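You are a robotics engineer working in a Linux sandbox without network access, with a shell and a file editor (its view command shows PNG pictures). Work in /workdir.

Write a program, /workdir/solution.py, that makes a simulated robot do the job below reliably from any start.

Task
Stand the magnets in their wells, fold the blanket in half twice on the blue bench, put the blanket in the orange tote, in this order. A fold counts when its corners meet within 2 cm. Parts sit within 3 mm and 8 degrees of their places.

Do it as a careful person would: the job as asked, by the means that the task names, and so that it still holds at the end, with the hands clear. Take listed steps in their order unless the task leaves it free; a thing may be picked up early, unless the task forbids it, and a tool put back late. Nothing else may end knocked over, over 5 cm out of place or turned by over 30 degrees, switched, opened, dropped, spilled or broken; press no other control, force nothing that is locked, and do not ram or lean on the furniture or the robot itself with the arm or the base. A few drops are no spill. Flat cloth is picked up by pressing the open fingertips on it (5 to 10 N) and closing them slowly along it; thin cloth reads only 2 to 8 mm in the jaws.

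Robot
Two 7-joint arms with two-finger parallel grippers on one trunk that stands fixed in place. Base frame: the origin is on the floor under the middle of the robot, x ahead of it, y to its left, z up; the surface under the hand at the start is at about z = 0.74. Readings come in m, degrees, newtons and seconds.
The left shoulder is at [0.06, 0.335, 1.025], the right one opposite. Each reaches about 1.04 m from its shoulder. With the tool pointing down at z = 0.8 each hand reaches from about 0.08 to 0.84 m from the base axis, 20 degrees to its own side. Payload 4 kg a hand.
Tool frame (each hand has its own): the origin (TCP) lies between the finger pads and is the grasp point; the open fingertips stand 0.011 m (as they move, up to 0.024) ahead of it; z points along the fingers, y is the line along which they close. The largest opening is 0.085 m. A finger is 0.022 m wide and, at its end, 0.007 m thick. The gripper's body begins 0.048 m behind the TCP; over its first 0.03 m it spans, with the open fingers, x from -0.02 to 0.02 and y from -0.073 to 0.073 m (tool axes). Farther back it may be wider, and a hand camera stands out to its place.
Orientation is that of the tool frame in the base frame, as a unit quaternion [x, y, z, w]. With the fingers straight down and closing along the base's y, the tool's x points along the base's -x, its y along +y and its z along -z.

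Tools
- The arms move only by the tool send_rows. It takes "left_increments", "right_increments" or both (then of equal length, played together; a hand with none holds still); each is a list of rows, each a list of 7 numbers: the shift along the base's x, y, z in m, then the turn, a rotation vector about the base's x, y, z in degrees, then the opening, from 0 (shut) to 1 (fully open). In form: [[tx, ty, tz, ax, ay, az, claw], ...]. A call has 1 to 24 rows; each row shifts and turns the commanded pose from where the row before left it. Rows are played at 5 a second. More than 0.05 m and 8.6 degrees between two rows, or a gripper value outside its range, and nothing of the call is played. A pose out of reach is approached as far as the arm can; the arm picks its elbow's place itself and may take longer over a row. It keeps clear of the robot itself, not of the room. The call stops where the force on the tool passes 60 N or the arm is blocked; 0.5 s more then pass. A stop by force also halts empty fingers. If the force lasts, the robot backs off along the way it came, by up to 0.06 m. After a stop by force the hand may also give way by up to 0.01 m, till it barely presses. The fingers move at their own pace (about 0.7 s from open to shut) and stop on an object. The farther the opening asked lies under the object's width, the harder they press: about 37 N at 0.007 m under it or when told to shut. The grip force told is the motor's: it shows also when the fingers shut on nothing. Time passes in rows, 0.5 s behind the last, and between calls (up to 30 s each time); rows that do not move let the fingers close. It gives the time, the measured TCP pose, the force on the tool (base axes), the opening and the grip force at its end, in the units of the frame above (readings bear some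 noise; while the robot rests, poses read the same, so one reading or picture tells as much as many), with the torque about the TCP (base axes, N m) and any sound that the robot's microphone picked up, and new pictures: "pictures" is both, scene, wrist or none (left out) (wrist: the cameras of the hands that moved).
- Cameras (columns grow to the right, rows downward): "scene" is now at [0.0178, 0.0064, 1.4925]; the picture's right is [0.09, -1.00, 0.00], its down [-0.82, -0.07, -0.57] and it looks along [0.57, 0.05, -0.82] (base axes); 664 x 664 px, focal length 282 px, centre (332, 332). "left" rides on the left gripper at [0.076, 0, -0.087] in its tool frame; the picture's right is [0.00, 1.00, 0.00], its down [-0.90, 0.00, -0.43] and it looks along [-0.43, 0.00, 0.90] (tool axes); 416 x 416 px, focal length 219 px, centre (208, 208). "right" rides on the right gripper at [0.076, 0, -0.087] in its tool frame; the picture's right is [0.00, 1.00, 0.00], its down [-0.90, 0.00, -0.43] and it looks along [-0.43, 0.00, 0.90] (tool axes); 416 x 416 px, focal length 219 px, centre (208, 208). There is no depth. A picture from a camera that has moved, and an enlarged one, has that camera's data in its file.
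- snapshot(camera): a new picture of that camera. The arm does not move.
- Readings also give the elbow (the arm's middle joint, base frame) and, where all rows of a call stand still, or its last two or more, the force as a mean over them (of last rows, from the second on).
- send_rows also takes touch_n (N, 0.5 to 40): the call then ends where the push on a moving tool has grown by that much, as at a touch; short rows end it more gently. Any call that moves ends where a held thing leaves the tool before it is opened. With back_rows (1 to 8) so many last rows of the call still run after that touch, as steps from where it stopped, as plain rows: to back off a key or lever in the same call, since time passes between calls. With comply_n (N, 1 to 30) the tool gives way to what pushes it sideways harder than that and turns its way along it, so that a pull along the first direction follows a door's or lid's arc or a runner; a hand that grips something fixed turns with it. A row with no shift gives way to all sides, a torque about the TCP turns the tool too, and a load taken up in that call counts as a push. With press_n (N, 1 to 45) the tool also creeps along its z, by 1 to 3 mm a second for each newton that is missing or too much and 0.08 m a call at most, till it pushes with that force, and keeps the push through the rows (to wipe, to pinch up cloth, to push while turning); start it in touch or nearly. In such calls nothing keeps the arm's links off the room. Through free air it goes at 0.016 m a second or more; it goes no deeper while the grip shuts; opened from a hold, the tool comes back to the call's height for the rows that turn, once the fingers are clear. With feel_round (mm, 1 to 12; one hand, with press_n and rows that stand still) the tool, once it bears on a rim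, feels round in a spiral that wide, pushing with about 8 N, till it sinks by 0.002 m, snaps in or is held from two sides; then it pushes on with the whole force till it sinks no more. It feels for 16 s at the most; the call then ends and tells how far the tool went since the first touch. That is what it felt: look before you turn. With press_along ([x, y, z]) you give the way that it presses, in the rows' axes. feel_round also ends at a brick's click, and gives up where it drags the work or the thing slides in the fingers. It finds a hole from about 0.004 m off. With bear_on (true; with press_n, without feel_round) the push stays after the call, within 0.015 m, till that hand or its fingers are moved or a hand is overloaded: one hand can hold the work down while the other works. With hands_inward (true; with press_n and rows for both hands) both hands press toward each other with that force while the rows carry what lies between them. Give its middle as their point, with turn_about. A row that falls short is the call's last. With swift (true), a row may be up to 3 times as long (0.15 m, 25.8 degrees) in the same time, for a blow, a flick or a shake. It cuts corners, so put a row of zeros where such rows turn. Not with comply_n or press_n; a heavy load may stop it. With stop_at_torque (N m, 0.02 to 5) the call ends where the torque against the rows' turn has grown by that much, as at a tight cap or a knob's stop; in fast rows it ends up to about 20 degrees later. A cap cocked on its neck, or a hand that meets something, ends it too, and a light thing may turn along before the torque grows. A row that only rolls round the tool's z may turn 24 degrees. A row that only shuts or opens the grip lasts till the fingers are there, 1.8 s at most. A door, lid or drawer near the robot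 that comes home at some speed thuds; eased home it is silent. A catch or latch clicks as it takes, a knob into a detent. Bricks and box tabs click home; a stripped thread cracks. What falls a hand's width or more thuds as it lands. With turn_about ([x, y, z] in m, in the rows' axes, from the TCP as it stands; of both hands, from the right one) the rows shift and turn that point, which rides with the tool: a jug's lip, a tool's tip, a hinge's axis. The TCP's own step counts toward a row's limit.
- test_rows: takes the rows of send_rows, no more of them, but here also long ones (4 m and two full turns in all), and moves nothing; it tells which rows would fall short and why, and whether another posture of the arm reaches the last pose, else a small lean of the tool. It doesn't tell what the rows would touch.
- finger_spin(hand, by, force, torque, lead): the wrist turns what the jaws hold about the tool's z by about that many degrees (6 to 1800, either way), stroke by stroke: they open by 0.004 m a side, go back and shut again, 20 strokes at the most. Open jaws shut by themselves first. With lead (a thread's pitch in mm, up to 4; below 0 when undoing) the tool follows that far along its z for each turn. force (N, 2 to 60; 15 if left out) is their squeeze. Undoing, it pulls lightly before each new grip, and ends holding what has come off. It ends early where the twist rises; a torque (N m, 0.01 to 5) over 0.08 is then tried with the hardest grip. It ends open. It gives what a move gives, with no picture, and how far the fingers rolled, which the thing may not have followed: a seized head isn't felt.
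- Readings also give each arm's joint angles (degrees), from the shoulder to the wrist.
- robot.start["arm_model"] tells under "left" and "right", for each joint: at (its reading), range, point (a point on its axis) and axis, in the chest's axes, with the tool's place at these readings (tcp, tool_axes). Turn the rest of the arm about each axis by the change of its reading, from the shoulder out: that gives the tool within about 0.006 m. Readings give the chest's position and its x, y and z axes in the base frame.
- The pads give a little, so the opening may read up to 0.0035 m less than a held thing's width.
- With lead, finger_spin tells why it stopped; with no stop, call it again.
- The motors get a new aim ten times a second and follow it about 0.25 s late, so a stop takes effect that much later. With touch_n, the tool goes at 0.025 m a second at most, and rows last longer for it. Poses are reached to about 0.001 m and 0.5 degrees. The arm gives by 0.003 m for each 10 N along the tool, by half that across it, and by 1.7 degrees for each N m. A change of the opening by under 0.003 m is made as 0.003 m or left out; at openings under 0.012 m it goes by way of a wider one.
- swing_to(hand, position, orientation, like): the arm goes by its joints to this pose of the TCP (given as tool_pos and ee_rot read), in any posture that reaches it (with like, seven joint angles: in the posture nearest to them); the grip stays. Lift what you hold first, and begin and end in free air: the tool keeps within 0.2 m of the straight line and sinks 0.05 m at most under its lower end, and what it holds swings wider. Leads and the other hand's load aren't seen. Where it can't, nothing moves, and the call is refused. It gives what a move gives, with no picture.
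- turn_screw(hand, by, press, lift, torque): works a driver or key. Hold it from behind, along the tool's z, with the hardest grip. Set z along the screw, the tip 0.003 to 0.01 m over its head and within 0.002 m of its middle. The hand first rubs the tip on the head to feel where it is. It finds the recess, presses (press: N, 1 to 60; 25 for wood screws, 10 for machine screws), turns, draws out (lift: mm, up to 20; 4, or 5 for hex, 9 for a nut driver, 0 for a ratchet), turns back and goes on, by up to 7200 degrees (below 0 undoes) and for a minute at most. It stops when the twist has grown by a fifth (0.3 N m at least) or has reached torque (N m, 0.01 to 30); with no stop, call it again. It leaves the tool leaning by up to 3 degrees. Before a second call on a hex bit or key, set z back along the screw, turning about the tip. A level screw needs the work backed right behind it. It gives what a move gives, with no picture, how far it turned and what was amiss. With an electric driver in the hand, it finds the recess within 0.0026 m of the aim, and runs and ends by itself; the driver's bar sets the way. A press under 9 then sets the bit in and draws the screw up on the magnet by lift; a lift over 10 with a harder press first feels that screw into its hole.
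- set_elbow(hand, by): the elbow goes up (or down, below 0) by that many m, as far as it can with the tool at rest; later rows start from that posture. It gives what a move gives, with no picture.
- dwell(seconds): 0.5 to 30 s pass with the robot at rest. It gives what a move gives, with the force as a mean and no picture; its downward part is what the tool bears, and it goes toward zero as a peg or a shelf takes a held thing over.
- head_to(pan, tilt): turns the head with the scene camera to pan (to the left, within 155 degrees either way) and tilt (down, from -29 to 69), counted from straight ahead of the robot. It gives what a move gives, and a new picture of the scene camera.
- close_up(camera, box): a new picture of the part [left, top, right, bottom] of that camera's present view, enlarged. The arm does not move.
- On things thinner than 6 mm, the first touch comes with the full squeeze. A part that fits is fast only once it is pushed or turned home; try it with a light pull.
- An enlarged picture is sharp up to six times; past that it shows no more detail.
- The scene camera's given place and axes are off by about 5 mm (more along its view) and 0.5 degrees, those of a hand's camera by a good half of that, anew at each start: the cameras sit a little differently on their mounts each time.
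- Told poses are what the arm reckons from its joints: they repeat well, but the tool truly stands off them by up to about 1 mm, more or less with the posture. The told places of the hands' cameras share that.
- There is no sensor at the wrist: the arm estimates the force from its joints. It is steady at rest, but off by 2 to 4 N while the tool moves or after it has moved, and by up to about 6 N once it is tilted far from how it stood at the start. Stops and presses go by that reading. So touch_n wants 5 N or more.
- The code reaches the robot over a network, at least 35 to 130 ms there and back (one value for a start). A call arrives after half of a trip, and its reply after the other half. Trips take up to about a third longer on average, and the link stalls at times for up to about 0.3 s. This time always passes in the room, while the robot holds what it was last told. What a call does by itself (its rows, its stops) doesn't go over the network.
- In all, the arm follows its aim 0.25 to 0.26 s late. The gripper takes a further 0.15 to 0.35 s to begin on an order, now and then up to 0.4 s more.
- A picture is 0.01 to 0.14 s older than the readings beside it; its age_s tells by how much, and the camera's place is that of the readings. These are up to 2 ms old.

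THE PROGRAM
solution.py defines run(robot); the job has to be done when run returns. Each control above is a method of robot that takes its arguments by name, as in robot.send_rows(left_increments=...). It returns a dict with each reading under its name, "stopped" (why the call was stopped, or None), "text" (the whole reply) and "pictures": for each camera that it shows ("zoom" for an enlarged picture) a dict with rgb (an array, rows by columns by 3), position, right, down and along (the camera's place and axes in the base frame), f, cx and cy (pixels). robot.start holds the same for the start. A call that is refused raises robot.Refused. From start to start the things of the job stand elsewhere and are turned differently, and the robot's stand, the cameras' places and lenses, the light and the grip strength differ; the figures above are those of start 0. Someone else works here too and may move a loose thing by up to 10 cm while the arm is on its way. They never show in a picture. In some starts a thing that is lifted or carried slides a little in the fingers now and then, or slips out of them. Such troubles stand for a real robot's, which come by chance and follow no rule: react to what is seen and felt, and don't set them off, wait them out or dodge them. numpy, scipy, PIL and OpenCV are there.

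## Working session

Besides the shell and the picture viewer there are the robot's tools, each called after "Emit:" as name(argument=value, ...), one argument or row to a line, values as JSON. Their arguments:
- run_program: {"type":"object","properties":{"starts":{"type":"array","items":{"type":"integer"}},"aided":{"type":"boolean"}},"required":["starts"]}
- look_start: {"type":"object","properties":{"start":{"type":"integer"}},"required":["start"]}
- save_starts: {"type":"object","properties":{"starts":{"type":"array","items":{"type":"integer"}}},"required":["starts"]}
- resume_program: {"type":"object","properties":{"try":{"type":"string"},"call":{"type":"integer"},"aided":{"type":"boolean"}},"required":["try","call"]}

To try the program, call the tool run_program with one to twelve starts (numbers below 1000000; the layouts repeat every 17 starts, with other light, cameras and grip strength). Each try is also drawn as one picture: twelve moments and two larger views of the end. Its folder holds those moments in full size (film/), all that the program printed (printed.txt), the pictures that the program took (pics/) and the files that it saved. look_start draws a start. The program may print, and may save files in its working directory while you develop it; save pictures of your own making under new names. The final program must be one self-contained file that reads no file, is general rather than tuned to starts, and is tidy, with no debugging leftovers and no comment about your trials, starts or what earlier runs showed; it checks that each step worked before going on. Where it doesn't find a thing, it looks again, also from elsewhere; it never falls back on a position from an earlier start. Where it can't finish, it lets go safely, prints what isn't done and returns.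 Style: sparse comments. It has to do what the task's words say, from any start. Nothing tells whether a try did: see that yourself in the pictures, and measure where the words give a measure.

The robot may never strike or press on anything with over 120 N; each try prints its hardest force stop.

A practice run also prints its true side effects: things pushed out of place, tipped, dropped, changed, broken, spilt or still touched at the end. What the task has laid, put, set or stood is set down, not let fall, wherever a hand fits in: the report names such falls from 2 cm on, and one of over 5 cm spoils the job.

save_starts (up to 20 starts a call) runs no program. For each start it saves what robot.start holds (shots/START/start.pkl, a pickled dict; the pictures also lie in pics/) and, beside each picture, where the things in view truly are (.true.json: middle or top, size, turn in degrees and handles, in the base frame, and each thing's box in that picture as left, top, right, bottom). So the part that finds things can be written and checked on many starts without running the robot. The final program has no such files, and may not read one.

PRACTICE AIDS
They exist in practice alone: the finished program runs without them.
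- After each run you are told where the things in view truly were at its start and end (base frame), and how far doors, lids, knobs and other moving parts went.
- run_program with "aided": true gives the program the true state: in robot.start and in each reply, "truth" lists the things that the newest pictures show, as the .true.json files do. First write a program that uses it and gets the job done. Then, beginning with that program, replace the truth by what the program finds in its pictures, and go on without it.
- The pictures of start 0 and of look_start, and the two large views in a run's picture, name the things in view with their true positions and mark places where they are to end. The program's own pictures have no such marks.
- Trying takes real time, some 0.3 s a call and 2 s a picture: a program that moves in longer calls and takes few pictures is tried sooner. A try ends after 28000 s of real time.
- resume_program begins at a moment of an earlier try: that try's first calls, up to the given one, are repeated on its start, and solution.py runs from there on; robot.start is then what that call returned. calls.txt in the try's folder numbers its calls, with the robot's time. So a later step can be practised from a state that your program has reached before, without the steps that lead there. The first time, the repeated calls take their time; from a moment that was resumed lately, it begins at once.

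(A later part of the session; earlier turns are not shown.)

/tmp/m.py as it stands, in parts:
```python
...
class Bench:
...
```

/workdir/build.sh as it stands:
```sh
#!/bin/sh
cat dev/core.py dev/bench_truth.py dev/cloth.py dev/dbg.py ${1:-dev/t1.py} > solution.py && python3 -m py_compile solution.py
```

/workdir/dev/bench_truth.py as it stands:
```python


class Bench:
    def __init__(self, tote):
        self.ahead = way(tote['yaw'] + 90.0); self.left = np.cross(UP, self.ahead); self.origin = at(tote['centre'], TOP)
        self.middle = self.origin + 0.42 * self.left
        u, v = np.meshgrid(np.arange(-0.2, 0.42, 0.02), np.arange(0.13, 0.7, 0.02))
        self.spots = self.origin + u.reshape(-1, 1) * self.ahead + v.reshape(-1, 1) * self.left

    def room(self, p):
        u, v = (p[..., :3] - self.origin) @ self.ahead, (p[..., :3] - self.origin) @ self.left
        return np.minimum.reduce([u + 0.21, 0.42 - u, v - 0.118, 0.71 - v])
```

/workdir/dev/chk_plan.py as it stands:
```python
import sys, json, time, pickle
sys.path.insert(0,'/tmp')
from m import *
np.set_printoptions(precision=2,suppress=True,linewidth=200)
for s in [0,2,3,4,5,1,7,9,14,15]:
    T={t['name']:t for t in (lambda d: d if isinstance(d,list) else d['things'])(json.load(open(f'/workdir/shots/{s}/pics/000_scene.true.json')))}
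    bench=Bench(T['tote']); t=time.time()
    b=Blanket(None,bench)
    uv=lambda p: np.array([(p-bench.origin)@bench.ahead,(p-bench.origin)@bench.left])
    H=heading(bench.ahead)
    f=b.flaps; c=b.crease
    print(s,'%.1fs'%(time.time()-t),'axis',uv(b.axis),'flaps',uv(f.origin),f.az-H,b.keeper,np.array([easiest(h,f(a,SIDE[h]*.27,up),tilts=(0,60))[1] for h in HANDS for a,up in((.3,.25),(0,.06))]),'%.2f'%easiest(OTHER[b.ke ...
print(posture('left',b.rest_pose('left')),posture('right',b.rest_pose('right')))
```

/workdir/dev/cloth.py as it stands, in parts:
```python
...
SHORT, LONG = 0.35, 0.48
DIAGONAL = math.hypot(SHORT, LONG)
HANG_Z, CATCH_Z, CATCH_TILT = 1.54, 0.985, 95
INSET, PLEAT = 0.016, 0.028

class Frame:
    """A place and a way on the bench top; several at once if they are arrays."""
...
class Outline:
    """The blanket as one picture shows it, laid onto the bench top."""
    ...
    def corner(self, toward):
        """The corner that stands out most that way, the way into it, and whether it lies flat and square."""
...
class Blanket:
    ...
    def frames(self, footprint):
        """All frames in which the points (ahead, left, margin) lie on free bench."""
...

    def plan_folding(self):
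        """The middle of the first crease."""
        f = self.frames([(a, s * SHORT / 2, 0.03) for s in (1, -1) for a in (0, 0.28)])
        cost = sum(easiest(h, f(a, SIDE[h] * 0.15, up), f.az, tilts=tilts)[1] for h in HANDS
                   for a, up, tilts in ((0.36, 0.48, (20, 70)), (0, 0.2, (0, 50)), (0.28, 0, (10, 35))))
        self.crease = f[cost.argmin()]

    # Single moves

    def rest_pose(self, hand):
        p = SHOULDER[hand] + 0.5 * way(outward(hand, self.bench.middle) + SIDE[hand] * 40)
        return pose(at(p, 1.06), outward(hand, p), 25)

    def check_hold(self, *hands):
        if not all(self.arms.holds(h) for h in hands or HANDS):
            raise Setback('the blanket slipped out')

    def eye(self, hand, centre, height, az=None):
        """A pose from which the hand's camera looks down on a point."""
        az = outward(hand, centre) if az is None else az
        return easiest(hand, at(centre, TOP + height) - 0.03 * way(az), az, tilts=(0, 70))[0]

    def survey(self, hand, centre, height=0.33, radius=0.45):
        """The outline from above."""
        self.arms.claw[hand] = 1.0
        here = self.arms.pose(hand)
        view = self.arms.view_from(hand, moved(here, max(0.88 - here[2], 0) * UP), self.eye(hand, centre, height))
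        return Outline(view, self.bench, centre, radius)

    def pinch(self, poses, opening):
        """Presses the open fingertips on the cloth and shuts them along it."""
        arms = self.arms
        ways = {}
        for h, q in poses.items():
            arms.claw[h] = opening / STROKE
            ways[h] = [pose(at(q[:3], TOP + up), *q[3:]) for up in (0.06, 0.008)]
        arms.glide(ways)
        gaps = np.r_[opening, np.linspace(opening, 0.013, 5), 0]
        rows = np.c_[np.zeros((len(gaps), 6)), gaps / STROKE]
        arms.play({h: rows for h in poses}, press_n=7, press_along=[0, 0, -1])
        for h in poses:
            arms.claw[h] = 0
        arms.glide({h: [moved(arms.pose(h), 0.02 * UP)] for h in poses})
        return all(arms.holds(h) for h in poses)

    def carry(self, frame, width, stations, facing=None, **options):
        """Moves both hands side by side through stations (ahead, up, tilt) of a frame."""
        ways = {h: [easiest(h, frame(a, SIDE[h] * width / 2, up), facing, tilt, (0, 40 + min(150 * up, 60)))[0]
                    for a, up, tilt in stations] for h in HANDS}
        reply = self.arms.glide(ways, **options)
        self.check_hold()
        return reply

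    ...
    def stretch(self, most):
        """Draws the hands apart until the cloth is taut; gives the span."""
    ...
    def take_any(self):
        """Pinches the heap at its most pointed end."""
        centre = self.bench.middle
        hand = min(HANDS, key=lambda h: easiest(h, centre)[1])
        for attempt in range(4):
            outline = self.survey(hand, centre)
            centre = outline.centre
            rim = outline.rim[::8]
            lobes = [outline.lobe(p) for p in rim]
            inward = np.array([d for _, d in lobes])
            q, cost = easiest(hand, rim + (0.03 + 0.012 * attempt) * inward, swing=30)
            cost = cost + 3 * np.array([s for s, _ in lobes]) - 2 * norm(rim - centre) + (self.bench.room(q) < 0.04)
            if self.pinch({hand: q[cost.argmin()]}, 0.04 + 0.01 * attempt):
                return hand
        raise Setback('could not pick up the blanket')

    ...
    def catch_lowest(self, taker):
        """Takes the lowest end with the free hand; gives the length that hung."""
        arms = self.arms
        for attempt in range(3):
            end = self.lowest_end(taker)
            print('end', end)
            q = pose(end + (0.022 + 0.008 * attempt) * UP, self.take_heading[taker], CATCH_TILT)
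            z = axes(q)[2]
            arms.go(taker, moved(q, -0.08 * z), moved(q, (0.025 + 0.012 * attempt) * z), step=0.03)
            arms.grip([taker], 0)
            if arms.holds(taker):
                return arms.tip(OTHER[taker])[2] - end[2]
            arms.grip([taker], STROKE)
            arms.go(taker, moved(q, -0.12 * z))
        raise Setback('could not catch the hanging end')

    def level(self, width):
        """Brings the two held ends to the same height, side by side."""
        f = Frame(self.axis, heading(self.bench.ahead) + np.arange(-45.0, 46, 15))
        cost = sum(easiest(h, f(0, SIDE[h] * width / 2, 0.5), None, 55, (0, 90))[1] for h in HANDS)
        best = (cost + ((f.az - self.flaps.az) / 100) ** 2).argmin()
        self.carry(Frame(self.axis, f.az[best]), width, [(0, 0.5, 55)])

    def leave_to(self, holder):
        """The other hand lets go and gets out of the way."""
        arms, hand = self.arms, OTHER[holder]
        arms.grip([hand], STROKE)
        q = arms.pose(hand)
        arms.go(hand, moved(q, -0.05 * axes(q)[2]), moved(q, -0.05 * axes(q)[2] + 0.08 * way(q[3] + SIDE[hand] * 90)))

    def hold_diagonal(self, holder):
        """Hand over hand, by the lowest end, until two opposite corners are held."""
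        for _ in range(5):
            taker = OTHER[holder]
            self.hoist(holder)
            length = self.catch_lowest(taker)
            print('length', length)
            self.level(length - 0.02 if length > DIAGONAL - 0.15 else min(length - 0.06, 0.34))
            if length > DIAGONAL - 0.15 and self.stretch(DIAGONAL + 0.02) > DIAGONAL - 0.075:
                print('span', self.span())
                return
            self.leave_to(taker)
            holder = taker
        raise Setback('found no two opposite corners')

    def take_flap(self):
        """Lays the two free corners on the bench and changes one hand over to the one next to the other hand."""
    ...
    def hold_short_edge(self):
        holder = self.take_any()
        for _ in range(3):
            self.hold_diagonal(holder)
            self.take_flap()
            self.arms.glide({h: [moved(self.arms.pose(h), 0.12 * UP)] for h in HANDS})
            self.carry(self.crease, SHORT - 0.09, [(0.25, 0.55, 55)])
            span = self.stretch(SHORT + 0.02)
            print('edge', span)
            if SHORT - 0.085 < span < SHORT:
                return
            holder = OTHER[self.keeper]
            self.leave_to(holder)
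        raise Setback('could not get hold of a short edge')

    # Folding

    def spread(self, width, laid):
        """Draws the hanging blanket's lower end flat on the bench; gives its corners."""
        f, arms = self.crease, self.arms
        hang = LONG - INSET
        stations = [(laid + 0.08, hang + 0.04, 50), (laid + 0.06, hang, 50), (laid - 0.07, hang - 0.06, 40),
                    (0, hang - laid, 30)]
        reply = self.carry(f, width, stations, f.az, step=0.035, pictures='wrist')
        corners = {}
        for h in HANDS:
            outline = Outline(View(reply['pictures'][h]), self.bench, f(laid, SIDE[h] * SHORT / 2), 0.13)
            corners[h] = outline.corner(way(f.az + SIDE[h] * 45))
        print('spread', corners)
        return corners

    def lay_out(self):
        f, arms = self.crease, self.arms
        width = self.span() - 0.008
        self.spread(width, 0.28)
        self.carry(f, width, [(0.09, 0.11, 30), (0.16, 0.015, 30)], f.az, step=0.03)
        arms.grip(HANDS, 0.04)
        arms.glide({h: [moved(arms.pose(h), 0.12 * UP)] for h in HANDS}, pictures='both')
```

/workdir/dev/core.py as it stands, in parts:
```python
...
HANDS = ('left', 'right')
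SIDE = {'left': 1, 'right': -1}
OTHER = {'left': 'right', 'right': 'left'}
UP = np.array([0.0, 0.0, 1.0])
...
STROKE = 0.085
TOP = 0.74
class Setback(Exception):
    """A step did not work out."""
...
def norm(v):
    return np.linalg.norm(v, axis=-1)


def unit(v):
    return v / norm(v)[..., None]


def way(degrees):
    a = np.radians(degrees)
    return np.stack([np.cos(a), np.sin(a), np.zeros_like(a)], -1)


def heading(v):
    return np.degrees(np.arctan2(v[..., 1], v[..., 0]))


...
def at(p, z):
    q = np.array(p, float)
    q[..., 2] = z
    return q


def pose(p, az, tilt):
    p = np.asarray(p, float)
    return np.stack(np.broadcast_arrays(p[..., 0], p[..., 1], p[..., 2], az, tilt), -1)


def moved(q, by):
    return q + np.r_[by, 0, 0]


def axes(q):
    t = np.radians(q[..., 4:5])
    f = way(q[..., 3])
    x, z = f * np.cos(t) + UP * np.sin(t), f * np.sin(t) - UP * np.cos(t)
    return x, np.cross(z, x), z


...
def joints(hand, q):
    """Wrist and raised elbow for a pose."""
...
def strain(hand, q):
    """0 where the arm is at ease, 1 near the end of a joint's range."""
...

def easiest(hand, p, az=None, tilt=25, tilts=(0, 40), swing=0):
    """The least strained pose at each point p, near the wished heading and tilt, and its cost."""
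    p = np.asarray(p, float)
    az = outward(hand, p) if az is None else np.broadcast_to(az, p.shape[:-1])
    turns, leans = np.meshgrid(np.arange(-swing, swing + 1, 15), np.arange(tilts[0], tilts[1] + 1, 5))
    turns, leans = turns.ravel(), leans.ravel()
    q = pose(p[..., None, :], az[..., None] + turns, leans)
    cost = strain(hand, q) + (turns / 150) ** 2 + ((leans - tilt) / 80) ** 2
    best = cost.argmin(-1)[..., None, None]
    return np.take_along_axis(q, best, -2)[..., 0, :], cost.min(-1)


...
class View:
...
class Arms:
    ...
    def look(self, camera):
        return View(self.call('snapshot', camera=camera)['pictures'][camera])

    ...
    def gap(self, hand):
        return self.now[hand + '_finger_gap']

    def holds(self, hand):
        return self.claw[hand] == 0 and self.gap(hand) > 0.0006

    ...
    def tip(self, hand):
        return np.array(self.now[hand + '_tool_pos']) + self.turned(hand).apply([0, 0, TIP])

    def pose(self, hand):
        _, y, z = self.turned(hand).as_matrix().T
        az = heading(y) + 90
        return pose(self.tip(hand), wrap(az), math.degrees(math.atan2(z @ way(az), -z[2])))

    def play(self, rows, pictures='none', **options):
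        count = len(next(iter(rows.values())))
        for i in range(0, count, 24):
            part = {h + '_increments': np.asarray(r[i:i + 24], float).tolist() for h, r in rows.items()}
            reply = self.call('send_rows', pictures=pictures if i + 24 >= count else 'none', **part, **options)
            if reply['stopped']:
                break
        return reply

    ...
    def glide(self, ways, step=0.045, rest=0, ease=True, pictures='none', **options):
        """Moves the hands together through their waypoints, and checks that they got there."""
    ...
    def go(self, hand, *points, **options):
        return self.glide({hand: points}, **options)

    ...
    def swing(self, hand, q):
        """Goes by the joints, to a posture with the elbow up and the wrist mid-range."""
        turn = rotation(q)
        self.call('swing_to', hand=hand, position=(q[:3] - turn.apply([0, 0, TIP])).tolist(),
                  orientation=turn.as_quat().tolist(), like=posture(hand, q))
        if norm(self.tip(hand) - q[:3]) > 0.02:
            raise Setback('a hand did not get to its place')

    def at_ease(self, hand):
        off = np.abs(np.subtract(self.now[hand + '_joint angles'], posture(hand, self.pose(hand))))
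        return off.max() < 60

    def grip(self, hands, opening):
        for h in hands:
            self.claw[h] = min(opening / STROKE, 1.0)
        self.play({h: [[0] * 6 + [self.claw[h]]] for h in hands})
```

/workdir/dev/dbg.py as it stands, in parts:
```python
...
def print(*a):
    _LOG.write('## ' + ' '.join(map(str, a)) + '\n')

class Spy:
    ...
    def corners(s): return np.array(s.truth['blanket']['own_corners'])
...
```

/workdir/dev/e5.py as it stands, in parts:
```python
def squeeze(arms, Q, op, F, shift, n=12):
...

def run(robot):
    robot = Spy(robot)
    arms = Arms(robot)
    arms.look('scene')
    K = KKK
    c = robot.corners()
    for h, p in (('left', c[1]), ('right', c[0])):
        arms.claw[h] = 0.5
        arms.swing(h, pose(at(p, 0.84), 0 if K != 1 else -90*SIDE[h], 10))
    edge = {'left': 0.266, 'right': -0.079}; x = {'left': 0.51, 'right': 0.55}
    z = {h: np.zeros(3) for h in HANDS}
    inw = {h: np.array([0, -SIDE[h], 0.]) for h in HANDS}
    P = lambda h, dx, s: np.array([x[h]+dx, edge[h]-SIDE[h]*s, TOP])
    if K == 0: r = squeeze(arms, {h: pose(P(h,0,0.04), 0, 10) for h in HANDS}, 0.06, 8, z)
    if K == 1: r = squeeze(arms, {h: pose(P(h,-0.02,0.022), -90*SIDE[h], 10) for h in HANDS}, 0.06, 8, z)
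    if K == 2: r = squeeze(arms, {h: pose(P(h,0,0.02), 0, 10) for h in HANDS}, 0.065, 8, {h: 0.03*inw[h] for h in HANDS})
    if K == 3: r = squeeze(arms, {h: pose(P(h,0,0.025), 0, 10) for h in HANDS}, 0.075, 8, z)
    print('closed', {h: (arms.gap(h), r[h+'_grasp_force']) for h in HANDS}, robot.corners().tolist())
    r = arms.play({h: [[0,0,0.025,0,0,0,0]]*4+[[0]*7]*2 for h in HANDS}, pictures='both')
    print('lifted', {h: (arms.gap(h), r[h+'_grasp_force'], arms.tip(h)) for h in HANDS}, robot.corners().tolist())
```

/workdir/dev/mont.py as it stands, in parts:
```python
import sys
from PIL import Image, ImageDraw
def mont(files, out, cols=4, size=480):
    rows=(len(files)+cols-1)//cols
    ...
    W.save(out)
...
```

```bash
cd /workdir; for r in 009 010 011; do grep -E '^## |^     >' runs/${r}_start1/log.txt | sed -e 's/np.float64//g; s/array//g' | cut -c1-260; done
```

```text
## closed {'left': (0.0065, 9.5), 'right': (0.0037, 31.0)} [[0.595, -0.065, 0.741], [0.585, 0.257, 0.743], [0.544, 0.216, 0.777], [0.58, -0.047, 0.743]]
## lifted {'left': (0.0024, 30.5, ([0.511, 0.219, 0.839])), 'right': (0.0037, 30.6, ([ 0.548, -0.03 ,  0.839]))} [[0.595, -0.048, 0.805], [0.644, 0.191, 0.743], [0.542, 0.207, 0.868], [0.576, -0.043, 0.822]]
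## closed {'left': (0.0048, 6.1), 'right': (0.0048, 6.2)} [[0.578, -0.087, 0.741], [0.574, 0.271, 0.743], [0.537, 0.219, 0.742], [0.552, -0.074, 0.743]]
## lifted {'left': (0.0044, 4.2, ([0.49 , 0.244, 0.839])), 'right': (0.0044, 4.0, ([ 0.53 , -0.057,  0.839]))} [[0.534, -0.09, 0.788], [0.48, 0.261, 0.754], [0.513, 0.249, 0.805], [0.547, -0.073, 0.831]]
## closed {'left': (0.0071, 14.5), 'right': (0.0037, 30.9)} [[0.579, -0.059, 0.741], [0.579, 0.257, 0.741], [0.563, 0.221, 0.758], [0.576, -0.039, 0.759]]
## lifted {'left': (0.0051, 7.5, ([0.51 , 0.216, 0.839])), 'right': (0.0037, 30.8, ([ 0.549, -0.03 ,  0.837]))} [[0.584, -0.052, 0.83], [0.558, 0.255, 0.813], [0.562, 0.215, 0.849], [0.574, -0.039, 0.852]]
```

```bash
cd /workdir && python3 - <<'E'
s=open('dev/e5.py').read()
head=s[:s.index('def run(robot):')]
open('dev/e6.py','w').write(head+'''def run(robot):
    robot = Spy(robot)
    arms = Arms(robot)
    arms.claw['right'] = 0
    arms.look('scene')
    h = 'left'
    T = [('B',.035,0,.05),('B',.045,0,.06),('B',.025,0,.06),('E',.018,.035,.05),('E',.018,.02,.065),('E',.015,.04,.06)]
    for kind,a,s,op in T:
      for tilt in (25, 5):
        for i in (3, 1):
          try:
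            c0 = robot.corners()[i].copy()
            sg = -1 if i == 3 else 1
            az = -2 if i == 3 else 5
            if kind == 'E': az -= 45*sg
            q = pose(at(c0,TOP) - a*way(az) - sg*s*way(az+90), az, tilt)
            arms.claw[h] = op/STROKE
            arms.go(h, moved(q, 0.05*UP))
            r = squeeze(arms, {h: q}, op, 8, {h: np.zeros(3)})
            g1 = (arms.gap(h), r[h+'_grasp_force'])
            r = arms.play({h: [[0,0,0.015,0,0,0,0]]*2+[[0]*7]*2})
            g2 = (arms.gap(h), r[h+'_grasp_force'], r['stopped'], robot.corners()[i]-arms.tip(h))
            arms.go(h, moved(q, 0.008*UP - 0.004*way(0)))
            arms.grip([h], op)
            arms.go(h, moved(q, 0.05*UP))
            print(kind,a,s,op,tilt,i,g1,g2,'moved',robot.corners()[i]-c0)
          except Exception:
            print(_tb.format_exc()[-100:])
''')
E
./build.sh dev/e6.py
```

```text
(no output)
```

Emit:
resume_program(
  try="007_start0",
  call=30,
  aided=true,
)

```text
start 0: the program ran to its end; ended at 549 s after 193 calls; force stops 0; side effects: spark blanket is still touched; picture: runs/012_start0/film.png
truly, at the start (base frame, m): magnet middle [0.465, -0.28, 0.757], turned -68.0 degrees; magnet middle [0.524, -0.27, 0.757], turned -90.0 degrees; magnet middle [0.585, -0.275, 0.757], turned -85.0 degrees; magnet middle [0.642, -0.289, 0.757], turned -78.0 degrees; magnet middle [0.853, -0.202, 0.757], turned 141.0 degrees; blanket middle [0.613, 0.373, 0.76], its own corners [[0.459, 0.328, 0.741], [0.58, 0.3, 0.741], [0.656, 0.43, 0.741], [0.667, 0.32, 0.741]], 25% lying open; orange tote top [0.647, -0.115, 0.744], turned -90.0 degrees; small wire spool middle [0.55, -0.478, 0.769], turned -90.0 degrees; spool washer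 middle [0.66, -0.435, 0.745], turned -90.0 degrees; tote middle [0.62, -0.115, 0.756], turned -90.0 degrees; brake disc middle [0.66, -0.51, 0.745], turned -90.0 degrees; brake spring middle [0.71, -0.575, 0.75], turned -90.0 degrees
truly, at the end (base frame, m): magnet middle [0.853, -0.202, 0.757], turned 141.0 degrees; blanket middle [0.656, 0.155, 0.751], its own corners [[0.874, 0.336, 0.75], [0.825, 0.107, 0.741], [0.423, 0.007, 0.819], [0.699, 0.094, 0.741]], 37% lying open; tote middle [0.62, -0.115, 0.756], turned -90.0 degrees
```

```bash
cd /workdir; grep -E '^## ' runs/012_start0/log.txt | sed -e 's/np.float64//g; s/array//g' | cut -c1-160;  python3 dev/mont.py v/a.png 6 300 $(ls runs/012_start0/pics/*_left.png | tail -24)
```

```text
## B 0.035 0 0.05 25 3 (0.0016, 3.8) (0.0012, 2.3, None, ([ 0.025, -0.017, -0.028])) moved [ 0.009 -0.005  0.   ]
## B 0.035 0 0.05 25 1 (0.002, 36.6) (0.002, 37.0, None, ([ 0.031, -0.01 , -0.002])) moved [0.002 0.017 0.   ]
## B 0.035 0 0.05 5 3 (0.002, 19.1) (0.002, 18.7, None, ([ 0.032, -0.008, -0.005])) moved [ 0.007 -0.012 -0.001]
## B 0.035 0 0.05 5 1 (0.0024, 8.5) (0.0024, 8.8, None, ([ 0.033,  0.002, -0.011])) moved [0.008 0.002 0.   ]
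## B 0.045 0 0.06 25 3 (0.0028, 6.1) (0.0024, 4.9, None, ([ 0.039, -0.016, -0.004])) moved [ 0.002 -0.009 -0.003]
## B 0.045 0 0.06 25 1 (0.0036, 7.2) (0.0032, 4.4, None, ([0.029, 0.003, 0.022])) moved [ 0.002 -0.006  0.023]
## B 0.045 0 0.06 5 3 (0.002, 36.7) (0.002, 36.5, None, ([ 0.043, -0.012, -0.013])) moved [ 0.004 -0.008  0.   ]
## B 0.045 0 0.06 5 1 (0.0108, 35.5) (0.0104, 34.5, None, ([ 0.013, -0.003,  0.033])) moved [ 0.005 -0.008  0.012]
## B 0.025 0 0.06 25 3 (0.0036, 6.4) (0.0036, 5.5, None, ([ 0.015, -0.001,  0.007])) moved [ 0.001 -0.008  0.   ]
## B 0.025 0 0.06 25 1 (0.004, 10.0) (0.0028, 5.8, None, ([0.016, 0.001, 0.005])) moved [ 0.003 -0.013  0.002]
## B 0.025 0 0.06 5 3 (0.0024, 36.4) (0.0024, 36.3, None, ([ 0.018, -0.001, -0.001])) moved [-0.005 -0.014  0.   ]
## B 0.025 0 0.06 5 1 (0.0032, 4.3) (0.0032, 3.7, None, ([0.017, 0.001, 0.004])) moved [ 0.005 -0.02   0.   ]
## E 0.018 0.035 0.05 25 3 (0.004, 7.9) (0.0024, 36.7, None, ([ 0.023,  0.012, -0.003])) moved [-0.003  0.004  0.   ]
## E 0.018 0.035 0.05 25 1 (0.0028, 4.4) (0.0024, 4.3, None, ([ 0.013, -0.009, -0.02 ])) moved [-0.003 -0.011  0.   ]
## E 0.018 0.035 0.05 5 3 (0.014, 33.7) (0.0136, 32.7, None, ([ 0.018,  0.009, -0.002])) moved [-0.011  0.011  0.   ]
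## E 0.018 0.035 0.05 5 1 (0.002, 37.0) (0.002, 37.6, None, ([ 0.012, -0.007, -0.017])) moved [-0.003 -0.018  0.   ]
## E 0.018 0.02 0.065 25 3 (0.006, 8.8) (0.0056, 6.2, None, ([ 0.006,  0.006, -0.008])) moved [-0.001 -0.003  0.   ]
## E 0.018 0.02 0.065 25 1 (0.0056, 7.5) (0.0024, 37.2, None, ([ 0.004, -0.002, -0.005])) moved [-0.008 -0.005  0.   ]
## E 0.018 0.02 0.065 5 3 (0.0072, 30.5) (0.004, 36.8, None, ([0.014, 0.014, 0.006])) moved [ 0.002 -0.006  0.   ]
## E 0.018 0.02 0.065 5 1 (0.0048, 5.0) (0.0024, 36.7, None, ([ 0.003, -0.002,  0.001])) moved [-0.002 -0.002  0.   ]
## E 0.015 0.04 0.06 25 3 (0.0044, 10.3) (0.004, 9.9, None, ([ 0.014,  0.007, -0.031])) moved [-0.007  0.002  0.   ]
## E 0.015 0.04 0.06 25 1 (0.0, 29.6) (0.0, 29.8, None, ([ 0.038,  0.003, -0.026])) moved [ 0.002 -0.018  0.   ]
## E 0.015 0.04 0.06 5 3 (0.0064, 13.3) (0.0044, 36.5, None, ([ 0.007,  0.   , -0.027])) moved [-0.014 -0.001  0.   ]
## aise Setback('a hand did not get to its place')
```

View /workdir/v/a.png

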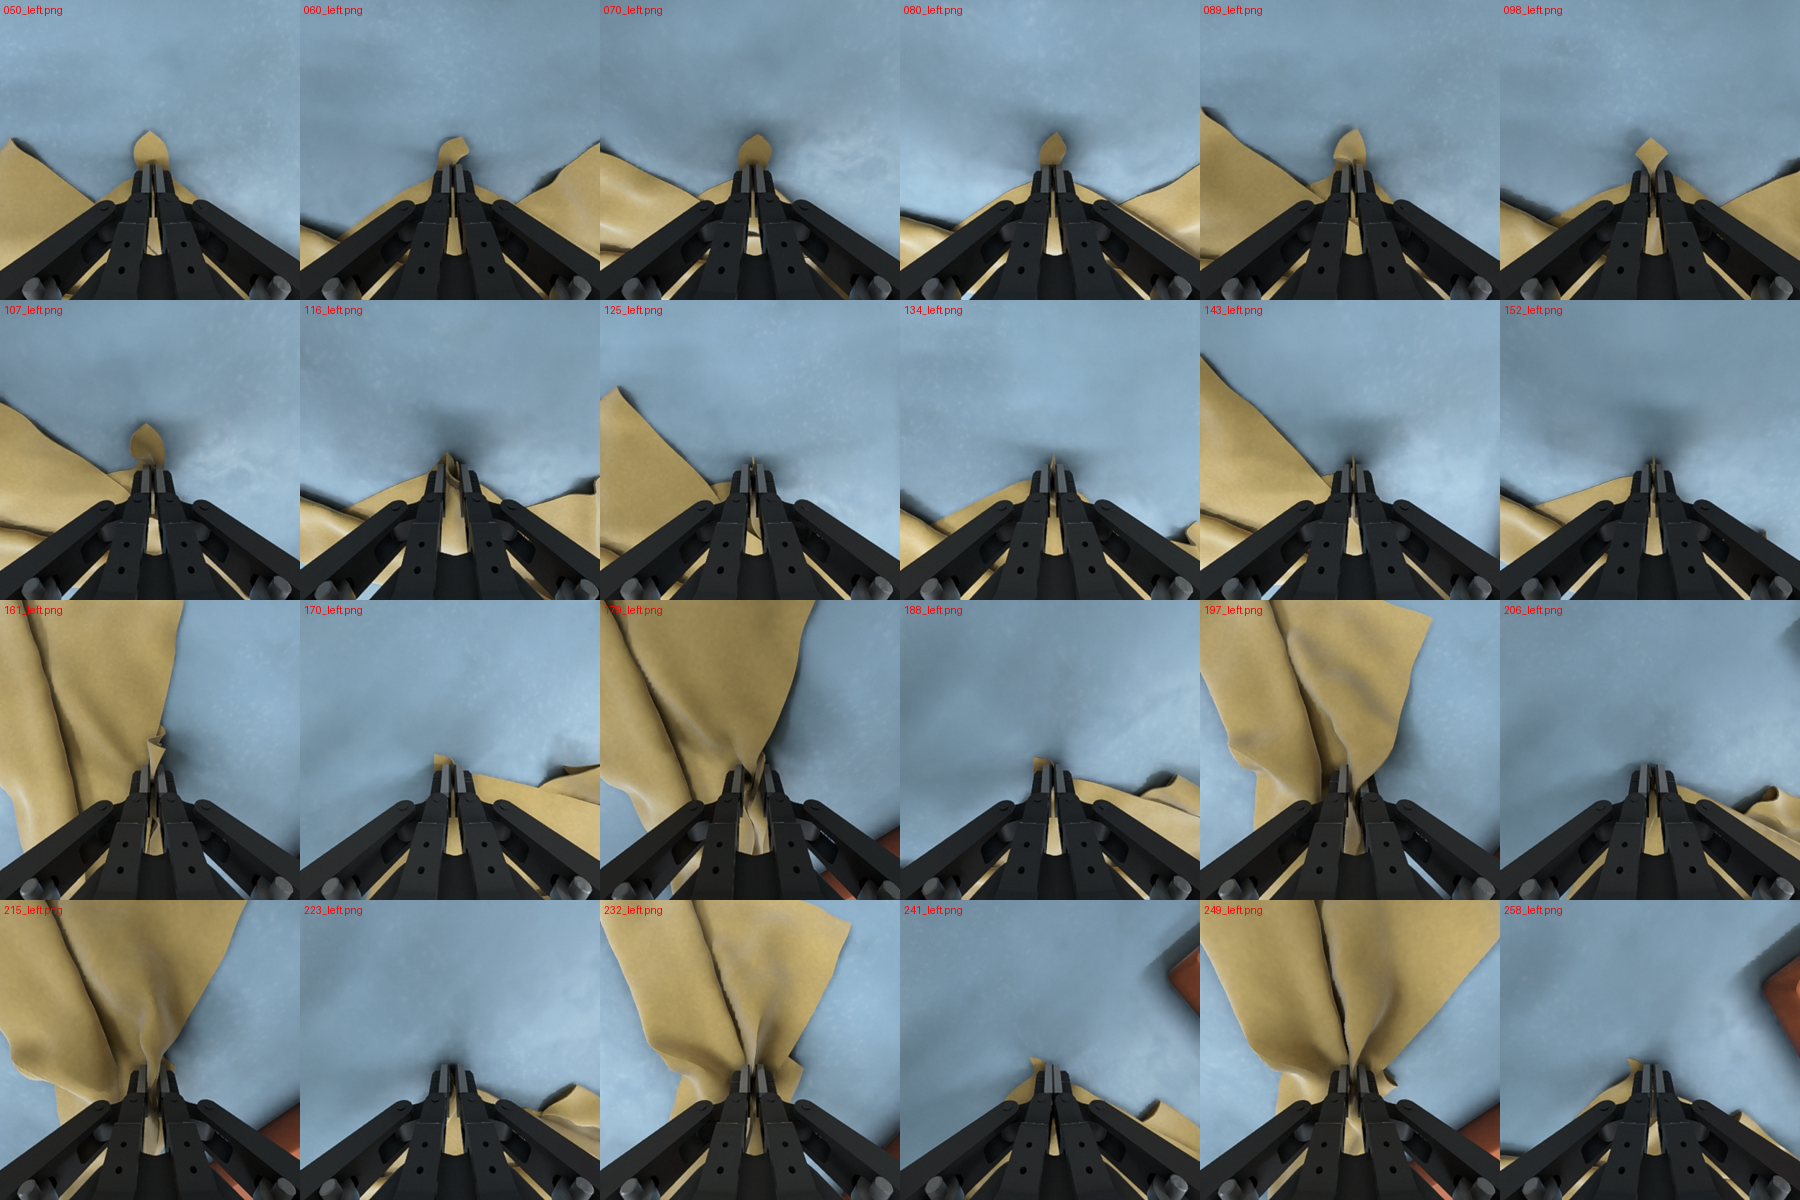

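```bash
cd /workdir && grep -E '^\[(6[5-9]|7[0-4])\]' runs/012_start0/log.txt | sed -e 's/send_rows //; s/_run_code<_run_module_as_main//; s/ q\[[^]]*\]//g' | cut -c1-150; grep '^     >' runs/012_start0/log.txt | cut -c1-150 | sort | uniq -c | sort -rn | head -5; grep -E -A1 '^\[(18|19|1[5-7])\]' runs/007_start7/log.txt | grep -v '^     c' | sed -e 's/send_rows //; s/F\[[^]]*\]//g' | cut -c1-230
```

```text
[65]  t=245.5 real=418  | l [0.685 0.309 0.791] F[0.1, 1.6, 0.0] gap 0.0608 g0.1
[66]  t=247.5 real=423  | l [0.675 0.173 0.789] F[-0.7, 1.3, -0.8] gap 0.0608 g0.0
[67] squeeze< t=248.5 real=425  | l [0.675 0.171 0.749] F[0.9, 1.0, 0.2] gap 0.0608 g0.1
[68] squeeze< t=249.8 real=428  | l [0.676 0.171 0.741] F[0.2, 0.2, 3.0] gap 0.0608 g0.4
[69] squeeze< t=259.2 real=454 left | l [0.677 0.17  0.746] F[-2.2, -0.1, 8.2] gap 0.0036 g6.4
[70]  t=260.6 real=458  | l [0.675 0.171 0.769] F[-2.0, 0.1, -1.7] gap 0.0036 g5.5
[71]  t=261.5 real=461  | l [0.671 0.172 0.748] F[-0.9, -0.4, -0.5] gap 0.0036 g5.2
[72] grip< t=263.0 real=464  | l [0.671 0.172 0.748] F[-1.0, -0.2, -0.3] gap 0.0604 g0.0
[73]  t=263.9 real=467  | l [0.675 0.172 0.791] F[-1.7, 1.0, -0.7] gap 0.0608 g0.0
[74]  t=265.7 real=471  | l [0.734 0.285 0.789] F[-0.2, 0.3, -0.8] gap 0.0604 g0.0
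      1      > left hand out of reach, approached as far as the arm can: row 15 (row 15: joint 4 at its end (1 is at the shoulder); short by 0.005 m and 2.0 d
      1      > left hand out of reach, approached as far as the arm can: row 1 (row 1: joint 4 at its end (1 is at the shoulder); short by 0.022 m and 0.0 deg
[15] carry<level<hold_diagonal t=56.5 real=295  | l [0.639 0.239 1.24 ]  gap 0.0035 g11.1 q[ 5  0 -4 93 -1 32  2] | r [ 0.641 -0.23   1.239]  gap 0.002 g36.8 q[  17    0    9   93  174  -32 -175]
[16] stretch<hold_diagonal<hold_short_edge t=57.6 real=300  | l [0.64  0.249 1.24 ]  gap 0.0035 g10.4 q[ 4  0 -2 93 -5 32  6] | r [ 0.641 -0.23   1.238]  gap 0.002 g36.6 q[  17    0    9   93  174  -32 -174]
     > right hand out of reach, approached as far as the arm can: row 1 (row 1: joint 5, 7 at its end (1 is at the shoulder); short by 0.007 m and 2.0 degrees)
--
[17] grip<leave_to<hold_diagonal t=59.3 real=306  | l [0.639 0.249 1.241]  gap 0.0853 g0.0 q[ 4  0 -2 93 -5 32  6]
[18] leave_to<hold_diagonal<hold_short_edge t=61.1 real=311  | l [0.612 0.335 1.269]  gap 0.0853 g0.0 q[  1  -4  10  91 -22  42  29]
[19] hoist<hold_diagonal<hold_short_edge t=63.4 real=318  | r [ 0.64  -0.145  1.349]  gap 0.0015 g37.1 q[   5   -1  -11   84  176  -30 -176]
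     > right hand out of reach, approached as far as the arm can: row 5 (row 5: joint 5, 7 at its end (1 is at the shoulder); short by 0.011 m and 1.0 degrees)
```

```bash
cd /workdir && for s in 13 9 2 1 0; do echo == $s; grep -A2 -E 'stretch<hold_diagonal|carry<take_flap' runs/007_start$s/log.txt | grep -E '^     c|carry<take' | sed -e 's/send_rows //; s/F\[[^]]*\]//g; s/ q\[[^]]*\]//g; s/real=[0-9]*//' | cut -c1-150 | tail -4; done; python3 dev/mont.py v/a.png 4 416 runs/007_start13/film/0[5-8]*.png
```

```text
== 13
     c [[0.601, -0.12, 1.212], [0.614, 0.11, 1.166], [0.73, 0.411, 1.219], [0.749, 0.156, 1.211]] open 0.18 top 1.28
[15] carry<take_flap<hold_short_edge t=63.8   | l [0.515 0.515 0.789]  gap 0.0025 g41.0 | r [ 0.445 -0.026  0.791]  gap 0.0019 g40.9
     c [[0.43, -0.031, 0.77], [0.484, 0.188, 0.744], [0.486, 0.508, 0.781], [0.552, 0.271, 0.744]] open 0.17 top 0.823
== 9
     c [[0.621, -0.267, 1.228], [0.674, -0.073, 1.041], [0.59, 0.233, 1.22], [0.653, 0.033, 1.045]] open 0.18 top 1.281
     c [[0.627, -0.292, 1.225], [0.653, -0.092, 1.108], [0.592, 0.26, 1.222], [0.665, 0.031, 1.063]] open 0.16 top 1.292
[39] carry<take_flap<hold_short_edge t=125.8   | l [0.492 0.155 0.792]  gap 0.0015 g42.5 | r [ 0.49  -0.365  0.791]  gap 0.0024 g42.9
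     c [[0.464, -0.363, 0.795], [0.653, -0.173, 0.75], [0.435, 0.174, 0.81], [0.683, -0.042, 0.741]] open 0.32 top 0.846
== 2
     c [[0.659, -0.092, 1.166], [0.68, 0.148, 1.001], [0.623, 0.433, 1.236], [0.715, 0.245, 1.106]] open 0.13 top 1.292
     c [[0.652, -0.096, 1.224], [0.708, 0.107, 1.085], [0.624, 0.443, 1.238], [0.674, 0.286, 1.051]] open 0.14 top 1.288
[41] carry<take_flap<hold_short_edge t=124.1   | l [0.439 0.61  0.79 ]  gap 0.0021 g23.2 | r [0.443 0.08  0.792]  gap 0.0021 g24.1
     c [[0.421, 0.056, 0.793], [0.609, 0.282, 0.741], [0.401, 0.581, 0.822], [0.608, 0.469, 0.741]] open 0.32 top 0.846
== 1
     c [[0.429, -0.137, 0.792], [0.631, 0.031, 0.749], [0.495, 0.4, 0.814], [0.692, 0.225, 0.741]] open 0.32 top 0.846
     c [[0.653, 0.151, 1.042], [0.812, 0.349, 1.25], [0.717, -0.019, 1.029], [0.601, -0.213, 1.253]] open 0.21 top 1.27
[59] carry<take_flap<hold_short_edge t=181.1   | l [0.535 0.421 0.791]  gap 0.002 g30.7 | r [ 0.464 -0.129  0.79 ]  gap 0.0024 g5.1
     c [[0.574, 0.14, 0.741], [0.57, 0.444, 0.784], [0.714, 0.057, 0.741], [0.451, -0.135, 0.816]] open 0.39 top 0.822
== 0
     c [[0.706, 0.449, 1.247], [0.708, 0.267, 1.043], [0.568, -0.088, 1.249], [0.666, 0.137, 1.033]] open 0.12 top 1.287
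[26] carry<take_flap<hold_short_edge t=92.4   | l [0.514 0.56  0.79 ]  gap 0.0016 g30.1 | r [0.447 0.031 0.79 ]  gap 0.0028 g6.8
     c [[0.482, 0.544, 0.818], [0.656, 0.37, 0.741], [0.421, 0.008, 0.82], [0.65, 0.233, 0.744]] open 0.34 top 0.839
```

View /workdir/v/a.png

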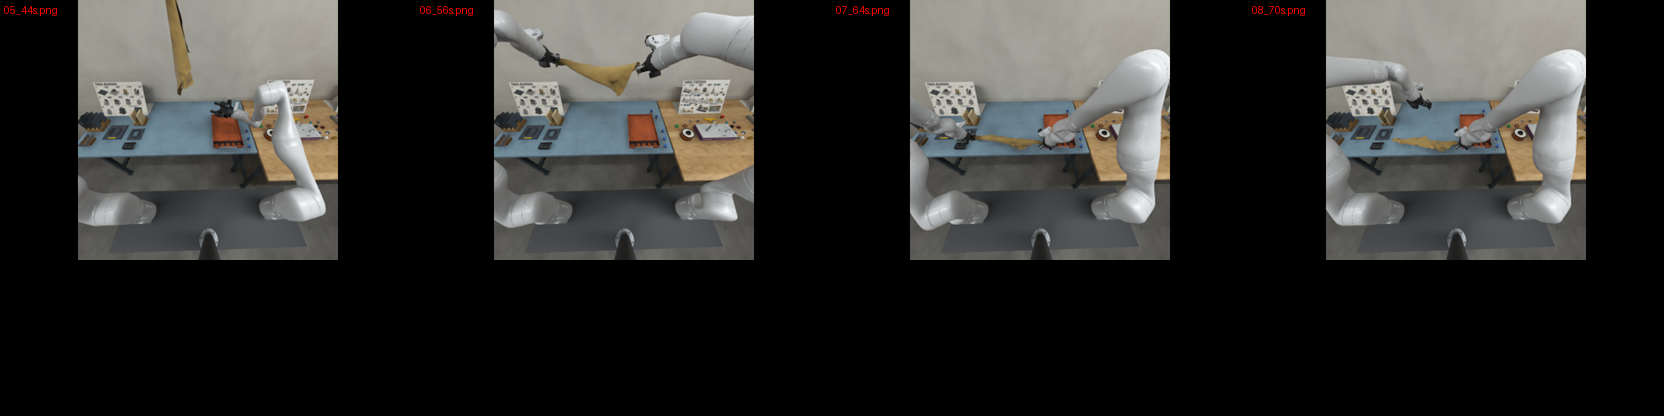

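```bash
cd /workdir && python3 - <<'E'
s=open('dev/core.py').read()
s=s.replace("self.gap(hand) > 0.0006","self.gap(hand) > 0.001")
s=s.replace('''    cost = strain(hand, q) + (turns / 150) ** 2 + ((leans - tilt) / 80) ** 2
''','''    cost = strain(hand, q) + straightness(hand, q) + (turns / 150) ** 2 + ((leans - tilt) / 80) ** 2
''')
s=s.replace('''def easiest(''','''def straightness(hand, q):
    """Grows as the wrist nears its straight posture, where it may flip over."""
    wrist, elbow = joints(hand, q)
    droop = np.degrees(np.arcsin(unit(wrist - elbow)[..., 2]) - np.arcsin(axes(q)[2][..., 2]))
    return (np.maximum(20 - droop, 0) / 50) ** 2 * (q[..., 4] > 45)


def easiest(''')
open('dev/core.py','w').write(s)

s=open('dev/cloth.py').read()
s=s.replace("INSET, PLEAT = 0.016, 0.028","INSET, BITE, JAWS = 0.019, 0.042, 0.058\nLAID = 0.26")
s=s.replace("HANG_Z, CATCH_Z, CATCH_TILT = 1.54","HANG_Z, CATCH_Z, CATCH_TILT = 1.52")
a=s.index("    def plan_folding(self):"); b=s.index("    # Single moves")
s=s[:a]+'''    def plan_folding(self):
        """The middle of the first crease."""
        f = self.frames([(a, s * (SHORT / 2 + 0.04), 0.02) for s in (1, -1) for a in (0, LAID)])
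        cost = sum(easiest(h, f(a, SIDE[h] * 0.135, up), f.az, tilts=tilts)[1] for h in HANDS
                   for a, up, tilts in ((LAID + 0.06, 0.48, (20, 90)), (0, 0.2, (0, 50)), (LAID, 0, (10, 40))))
        self.crease = f[cost.argmin()]

'''+s[b:]
a=s.index("    def pinch(self, poses, opening):"); b=s.index("    def carry(")
s=s[:a]+'''    def pinch(self, poses, opening=JAWS, outer=None):
        """Presses the open fingertips on the cloth and shuts them along it, to end in the given poses.

        Where a way out of the cloth is given, only the finger on that side travels."""
        arms = self.arms
        travel = {h: opening / 2 * outer[h] if outer else np.zeros(3) for h in poses}
        for h in poses:
            arms.claw[h] = opening / STROKE
        arms.glide({h: [moved(q, travel[h] + up * UP) for up in (0.05, 0.008)] for h, q in poses.items()})
        share = np.r_[1, 1, np.linspace(0.9, 0, 10), 0, 0]
        creep = np.r_[0, 0, 0, np.full(10, -0.1), 0]
        arms.play({h: np.c_[creep[:, None] * travel[h], np.tile([0, 0, 0.001], (len(share), 1)),
                            share * opening / STROKE] for h in poses}, press_n=8, press_along=[0, 0, -1])
        for h in poses:
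            arms.claw[h] = 0
        arms.play({h: [[0, 0, 0.012, 0, 0, 0, 0]] * 2 + [[0] * 7] for h in poses})
        return all(arms.holds(h) for h in poses)

    def let_go(self, outer):
        """Opens the fingers as they were shut, and lifts them off."""
        arms = self.arms
        share = np.r_[np.linspace(0.2, 1, 5), 1, 1]
        creep = np.r_[0, np.full(5, 0.1 * JAWS), 0]
        arms.play({h: np.c_[creep[:, None] * d, np.tile([0, 0, 0.001], (len(share), 1)), share * JAWS / STROKE]
                   for h, d in outer.items()})
        for h in outer:
            arms.claw[h] = JAWS / STROKE
        arms.glide({h: [moved(arms.pose(h), 0.06 * UP)] for h in outer}, step=0.025)

'''+s[b:]
s=s.replace('''            q, cost = easiest(hand, rim + (0.03 + 0.012 * attempt) * inward, swing=30)''','''            q, cost = easiest(hand, at(rim + (0.03 + 0.012 * attempt) * inward, TOP), swing=30)''')
s=s.replace("{hand: q[cost.argmin()]}, 0.04 + 0.01 * attempt)","{hand: q[cost.argmin()]}, JAWS + 0.008 * attempt)")
a=s.index("    def level(self, width):"); b=s.index("    def leave_to(")
s=s[:a]+'''    def level(self, taker, width):
        """Brings the two held ends to the same height, side by side."""
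        arms, holder = self.arms, OTHER[taker]
        f = Frame(self.axis, heading(self.bench.ahead) + np.arange(-45.0, 46, 15))
        cost = sum(easiest(h, f(0, SIDE[h] * width / 2, 0.5), None, 55, (0, 90))[1] for h in HANDS)
        f = Frame(self.axis, f.az[(cost + ((f.az - self.flaps.az) / 100) ** 2).argmin()])
        near = {h: easiest(h, f(0, SIDE[h] * min(width / 2, 0.14), 0.5), None, 55, (0, 90))[0] for h in HANDS}
        arms.go(holder, near[holder])
        arms.swing(taker, near[taker])
        if not arms.at_ease(holder):
            arms.swing(holder, near[holder])
        self.carry(f, width, [(0, 0.5, 55)])

'''+s[b:]
s=s.replace("self.level(length - 0.02 if","self.level(taker, length - 0.02 if")
a=s.index("        for attempt in range(3):\n            outline = self.survey(picker")
s=s[:a]+'''        for _ in range(3):
            outline = self.survey(picker, f(0.16, SIDE[keeper] * 0.02), 0.25, 0.25)
            tip, inward, square = outline.corner(way(f.az + SIDE[keeper] * 25))
            print('flap', tip, inward, square, norm((tip - arms.tip(keeper))[:2]))
            if not square or norm((tip - arms.tip(keeper))[:2]) > SHORT + 0.01:
                break
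            q = easiest(picker, at(tip + 0.024 * inward, TOP), heading(-inward), 15, swing=15)[0]
            if self.pinch({picker: q}):
                return True
        return False

    def hold_short_edge(self, holder):
        arms = self.arms
        for _ in range(4):
            self.hold_diagonal(holder)
            holder = self.keeper
            if self.take_flap():
                arms.glide({h: [moved(arms.pose(h), 0.12 * UP)] for h in HANDS})
                self.carry(self.crease, SHORT - 0.12, [(LAID, 0.53, 55)])
                span = self.stretch(SHORT + 0.02)
                print('edge', span)
                if SHORT - 0.095 < span < SHORT:
                    return
                holder = OTHER[holder]
                self.leave_to(holder)
            else:
                arms.claw[OTHER[holder]] = 1.0
                arms.go(OTHER[holder], self.rest_pose(OTHER[holder]))
        raise Setback('could not get hold of a short edge')

    # Folding

    def far_corners(self, pictures):
        f = self.crease
        found = {h: Outline(View(pictures[h]), self.bench, f(LAID, SIDE[h] * SHORT / 2), 0.12)
                 .corner(way(f.az + SIDE[h] * 45)) for h in HANDS}
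        corners = {h: at(found[h][0], TOP) for h in HANDS}
        flat = all(found[h][2] for h in HANDS) and norm(corners['left'] - corners['right']) > SHORT - 0.015
        print('corners', corners, flat, norm(corners['left'] - corners['right']))
        return corners, flat

    def spread(self, width, hang):
        """Draws the hanging blanket's lower end flat on the bench; gives its corners."""
        f = self.crease
        for _ in range(3):
            stations = [(LAID + 0.06, hang + 0.05, 50), (LAID + 0.05, hang, 50), (LAID - 0.05, hang - 0.05, 40),
                        (0, hang - LAID, 25)]
            corners, flat = self.far_corners(self.carry(f, width, stations, f.az, step=0.035, pictures='wrist')['pictures'])
            if flat:
                break
        return corners, flat

    def lay_out(self):
        """Lays the blanket down with its far end flat."""
        f, arms = self.crease, self.arms
        width = self.span() - 0.008
        corners, _ = self.spread(width, LONG - 0.04)
        self.carry(f, width, [(0.06, 0.09, 25), (0.1, 0.02, 25)], f.az, step=0.03)
        arms.grip(HANDS, JAWS)
        arms.glide({h: [moved(arms.pose(h), 0.1 * UP)] for h in HANDS})
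        for h in HANDS:
            if not arms.at_ease(h):
                arms.swing(h, self.eye(h, corners[h], 0.15, f.az))
        return corners

    def edge(self, corners):
        """The frame of an edge between two corners, facing out of the cloth."""
        return Frame((corners['left'] + corners['right']) / 2, heading(corners['left'] - corners['right']) - 90)

    def edge_poses(self, edge, width, up=0.0, ahead=0.0):
        return {h: easiest(h, edge(ahead - INSET + 0.004, SIDE[h] * (width / 2 - BITE), up), edge.az, 20, (10, 40))[0]
                for h in HANDS}

    def fold_first(self, corners):
        f, arms = self.crease, self.arms
        for _ in range(3):
            reply = arms.glide({h: [self.eye(h, corners[h], 0.1, f.az)] for h in HANDS}, pictures='wrist')
            corners, _ = self.far_corners(reply['pictures'])
            edge, width = self.edge(corners), norm(corners['left'] - corners['right'])
            if self.pinch(self.edge_poses(edge, width), outer={h: SIDE[h] * edge.left for h in HANDS}):
                break
            arms.grip(HANDS, JAWS)
        else:
            raise Setback('could not pinch the corners')
        arms.glide({h: [moved(arms.pose(h), 0.1 * UP)] for h in HANDS})
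        corners, flat = self.spread(width - 2 * BITE, LONG - INSET)
        edge = self.edge(corners)
        path = [self.edge_poses(edge, width, up, ahead) for ahead, up in ((-0.11, 0.12), (-0.02, 0.03), (0, 0.008))]
        arms.glide({h: [p[h] for p in path] for h in HANDS}, step=0.025, pictures='wrist')
        self.check_hold()
        self.let_go({h: SIDE[h] * edge.left for h in HANDS})
        reply = arms.glide({h: [self.eye(h, corners[h], 0.1, f.az)] for h in HANDS}, pictures='wrist')
        return corners
'''
open('dev/cloth.py','w').write(s)
E
cat > dev/t2.py <<'E'

def run(robot):
    robot = Spy(robot)
    try:
        arms = Arms(robot)
        arms.look('scene')
        bench = Bench(dict(centre=[0.52,-0.265,0.756], yaw=-90))
        b = Blanket(arms, bench)
        print(b.crease.origin, b.crease.az)
        arms.claw = {h: 0 for h in HANDS}
        c = b.lay_out()
        b.fold_first(c)
        arms.look('scene')
    except Exception:
        print(_tb.format_exc())
        arms.look('scene')
E
./build.sh dev/t2.py; cat dev/core.py dev/bench_truth.py dev/cloth.py > /tmp/m.py; python3 dev/chk_plan.py | cut -c1-170; grep -E '^\[7[1-4]\]' runs/007_start1/log.txt | cut -c1-100
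```

```text
0 0.1s axis [0.06 0.31] flaps [-0.14  0.41] -7.5 right [0.02 0.   0.02 0.  ] 0.00 crease [-0.18  0.37] 0.0 [0.11 0.   0.   0.71 0.   0.04]
2 0.1s axis [0.06 0.25] flaps [-0.18  0.41] 0.0 right [0.   0.   0.04 0.  ] 0.00 crease [-0.18  0.37] 0.0 [0.13 0.   0.   1.31 0.   0.3 ]
3 0.1s axis [0.06 0.31] flaps [-0.14  0.41] -7.5 right [0.02 0.   0.   0.  ] 0.00 crease [-0.18  0.37] 0.0 [0.1  0.01 0.   0.4  0.   0.  ]
4 0.1s axis [-0.06  0.51] flaps [0.02 0.33] 45.0 left [0.35 0.   0.14 0.  ] 0.00 crease [-0.18  0.37] 0.0 [3.67 0.   2.59 0.02 0.05 0.  ]
5 0.1s axis [0.12 0.33] flaps [-0.06  0.41] -7.5 right [0.02 0.   0.   0.  ] 0.00 crease [-0.18  0.37] 0.0 [0.06 0.03 0.   0.15 0.   0.  ]
1 0.1s axis [0.18 0.33] flaps [-0.02  0.41] -7.5 right [0.02 0.   0.   0.01] 0.00 crease [-0.18  0.37] 0.0 [0.04 0.06 0.   0.1  0.   0.  ]
7 0.1s axis [0.12 0.47] flaps [-0.02  0.41] 0.0 left [0.01 0.01 0.   0.02] 0.00 crease [-0.18  0.45] 0.0 [0.06 0.02 0.   0.05 0.03 0.  ]
9 0.1s axis [0.18 0.51] flaps [0.02 0.41] 0.0 left [0.01 0.   0.   0.02] 0.00 crease [-0.14  0.47] 0.0 [0.06 0.   0.   0.04 0.04 0.  ]
14 0.1s axis [0.06 0.31] flaps [-0.12  0.41] -7.5 right [0.02 0.   0.   0.  ] 0.00 crease [-0.18  0.37] 0.0 [0.1  0.01 0.   0.29 0.   0.  ]
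15 0.1s axis [0.06 0.33] flaps [-0.12  0.41] -7.5 right [0.02 0.   0.   0.01] 0.00 crease [-0.18  0.37] 0.0 [0.11 0.   0.   0.23 0.   0.  ]
[-22.18111108547722, 7.610972362057822, 0.0, 97.24199438669666, 0.0, 50.147033251245546, 0.0] [1.1859251657096443, 7.610972362057822, 0.0, 97.24199438669666, 0.0, 50.1470
[71] send_rows carry<hold_short_edge<_run_code t=218.0 real=1243  | l [0.611 0.216 1.29 ] F[3.1, -0.
[72] send_rows stretch<hold_short_edge<_run_code t=219.9 real=1252  | l [0.61  0.234 1.29 ] F[1.7, -
[73] snapshot look<_run_code<_run_module_as_main t=None real=1253 scene
[74] send_rows carry<spread<lay_out t=226.6 real=1287 right+left | l [0.36  0.23  0.924] F[2.0, 0.2,
```

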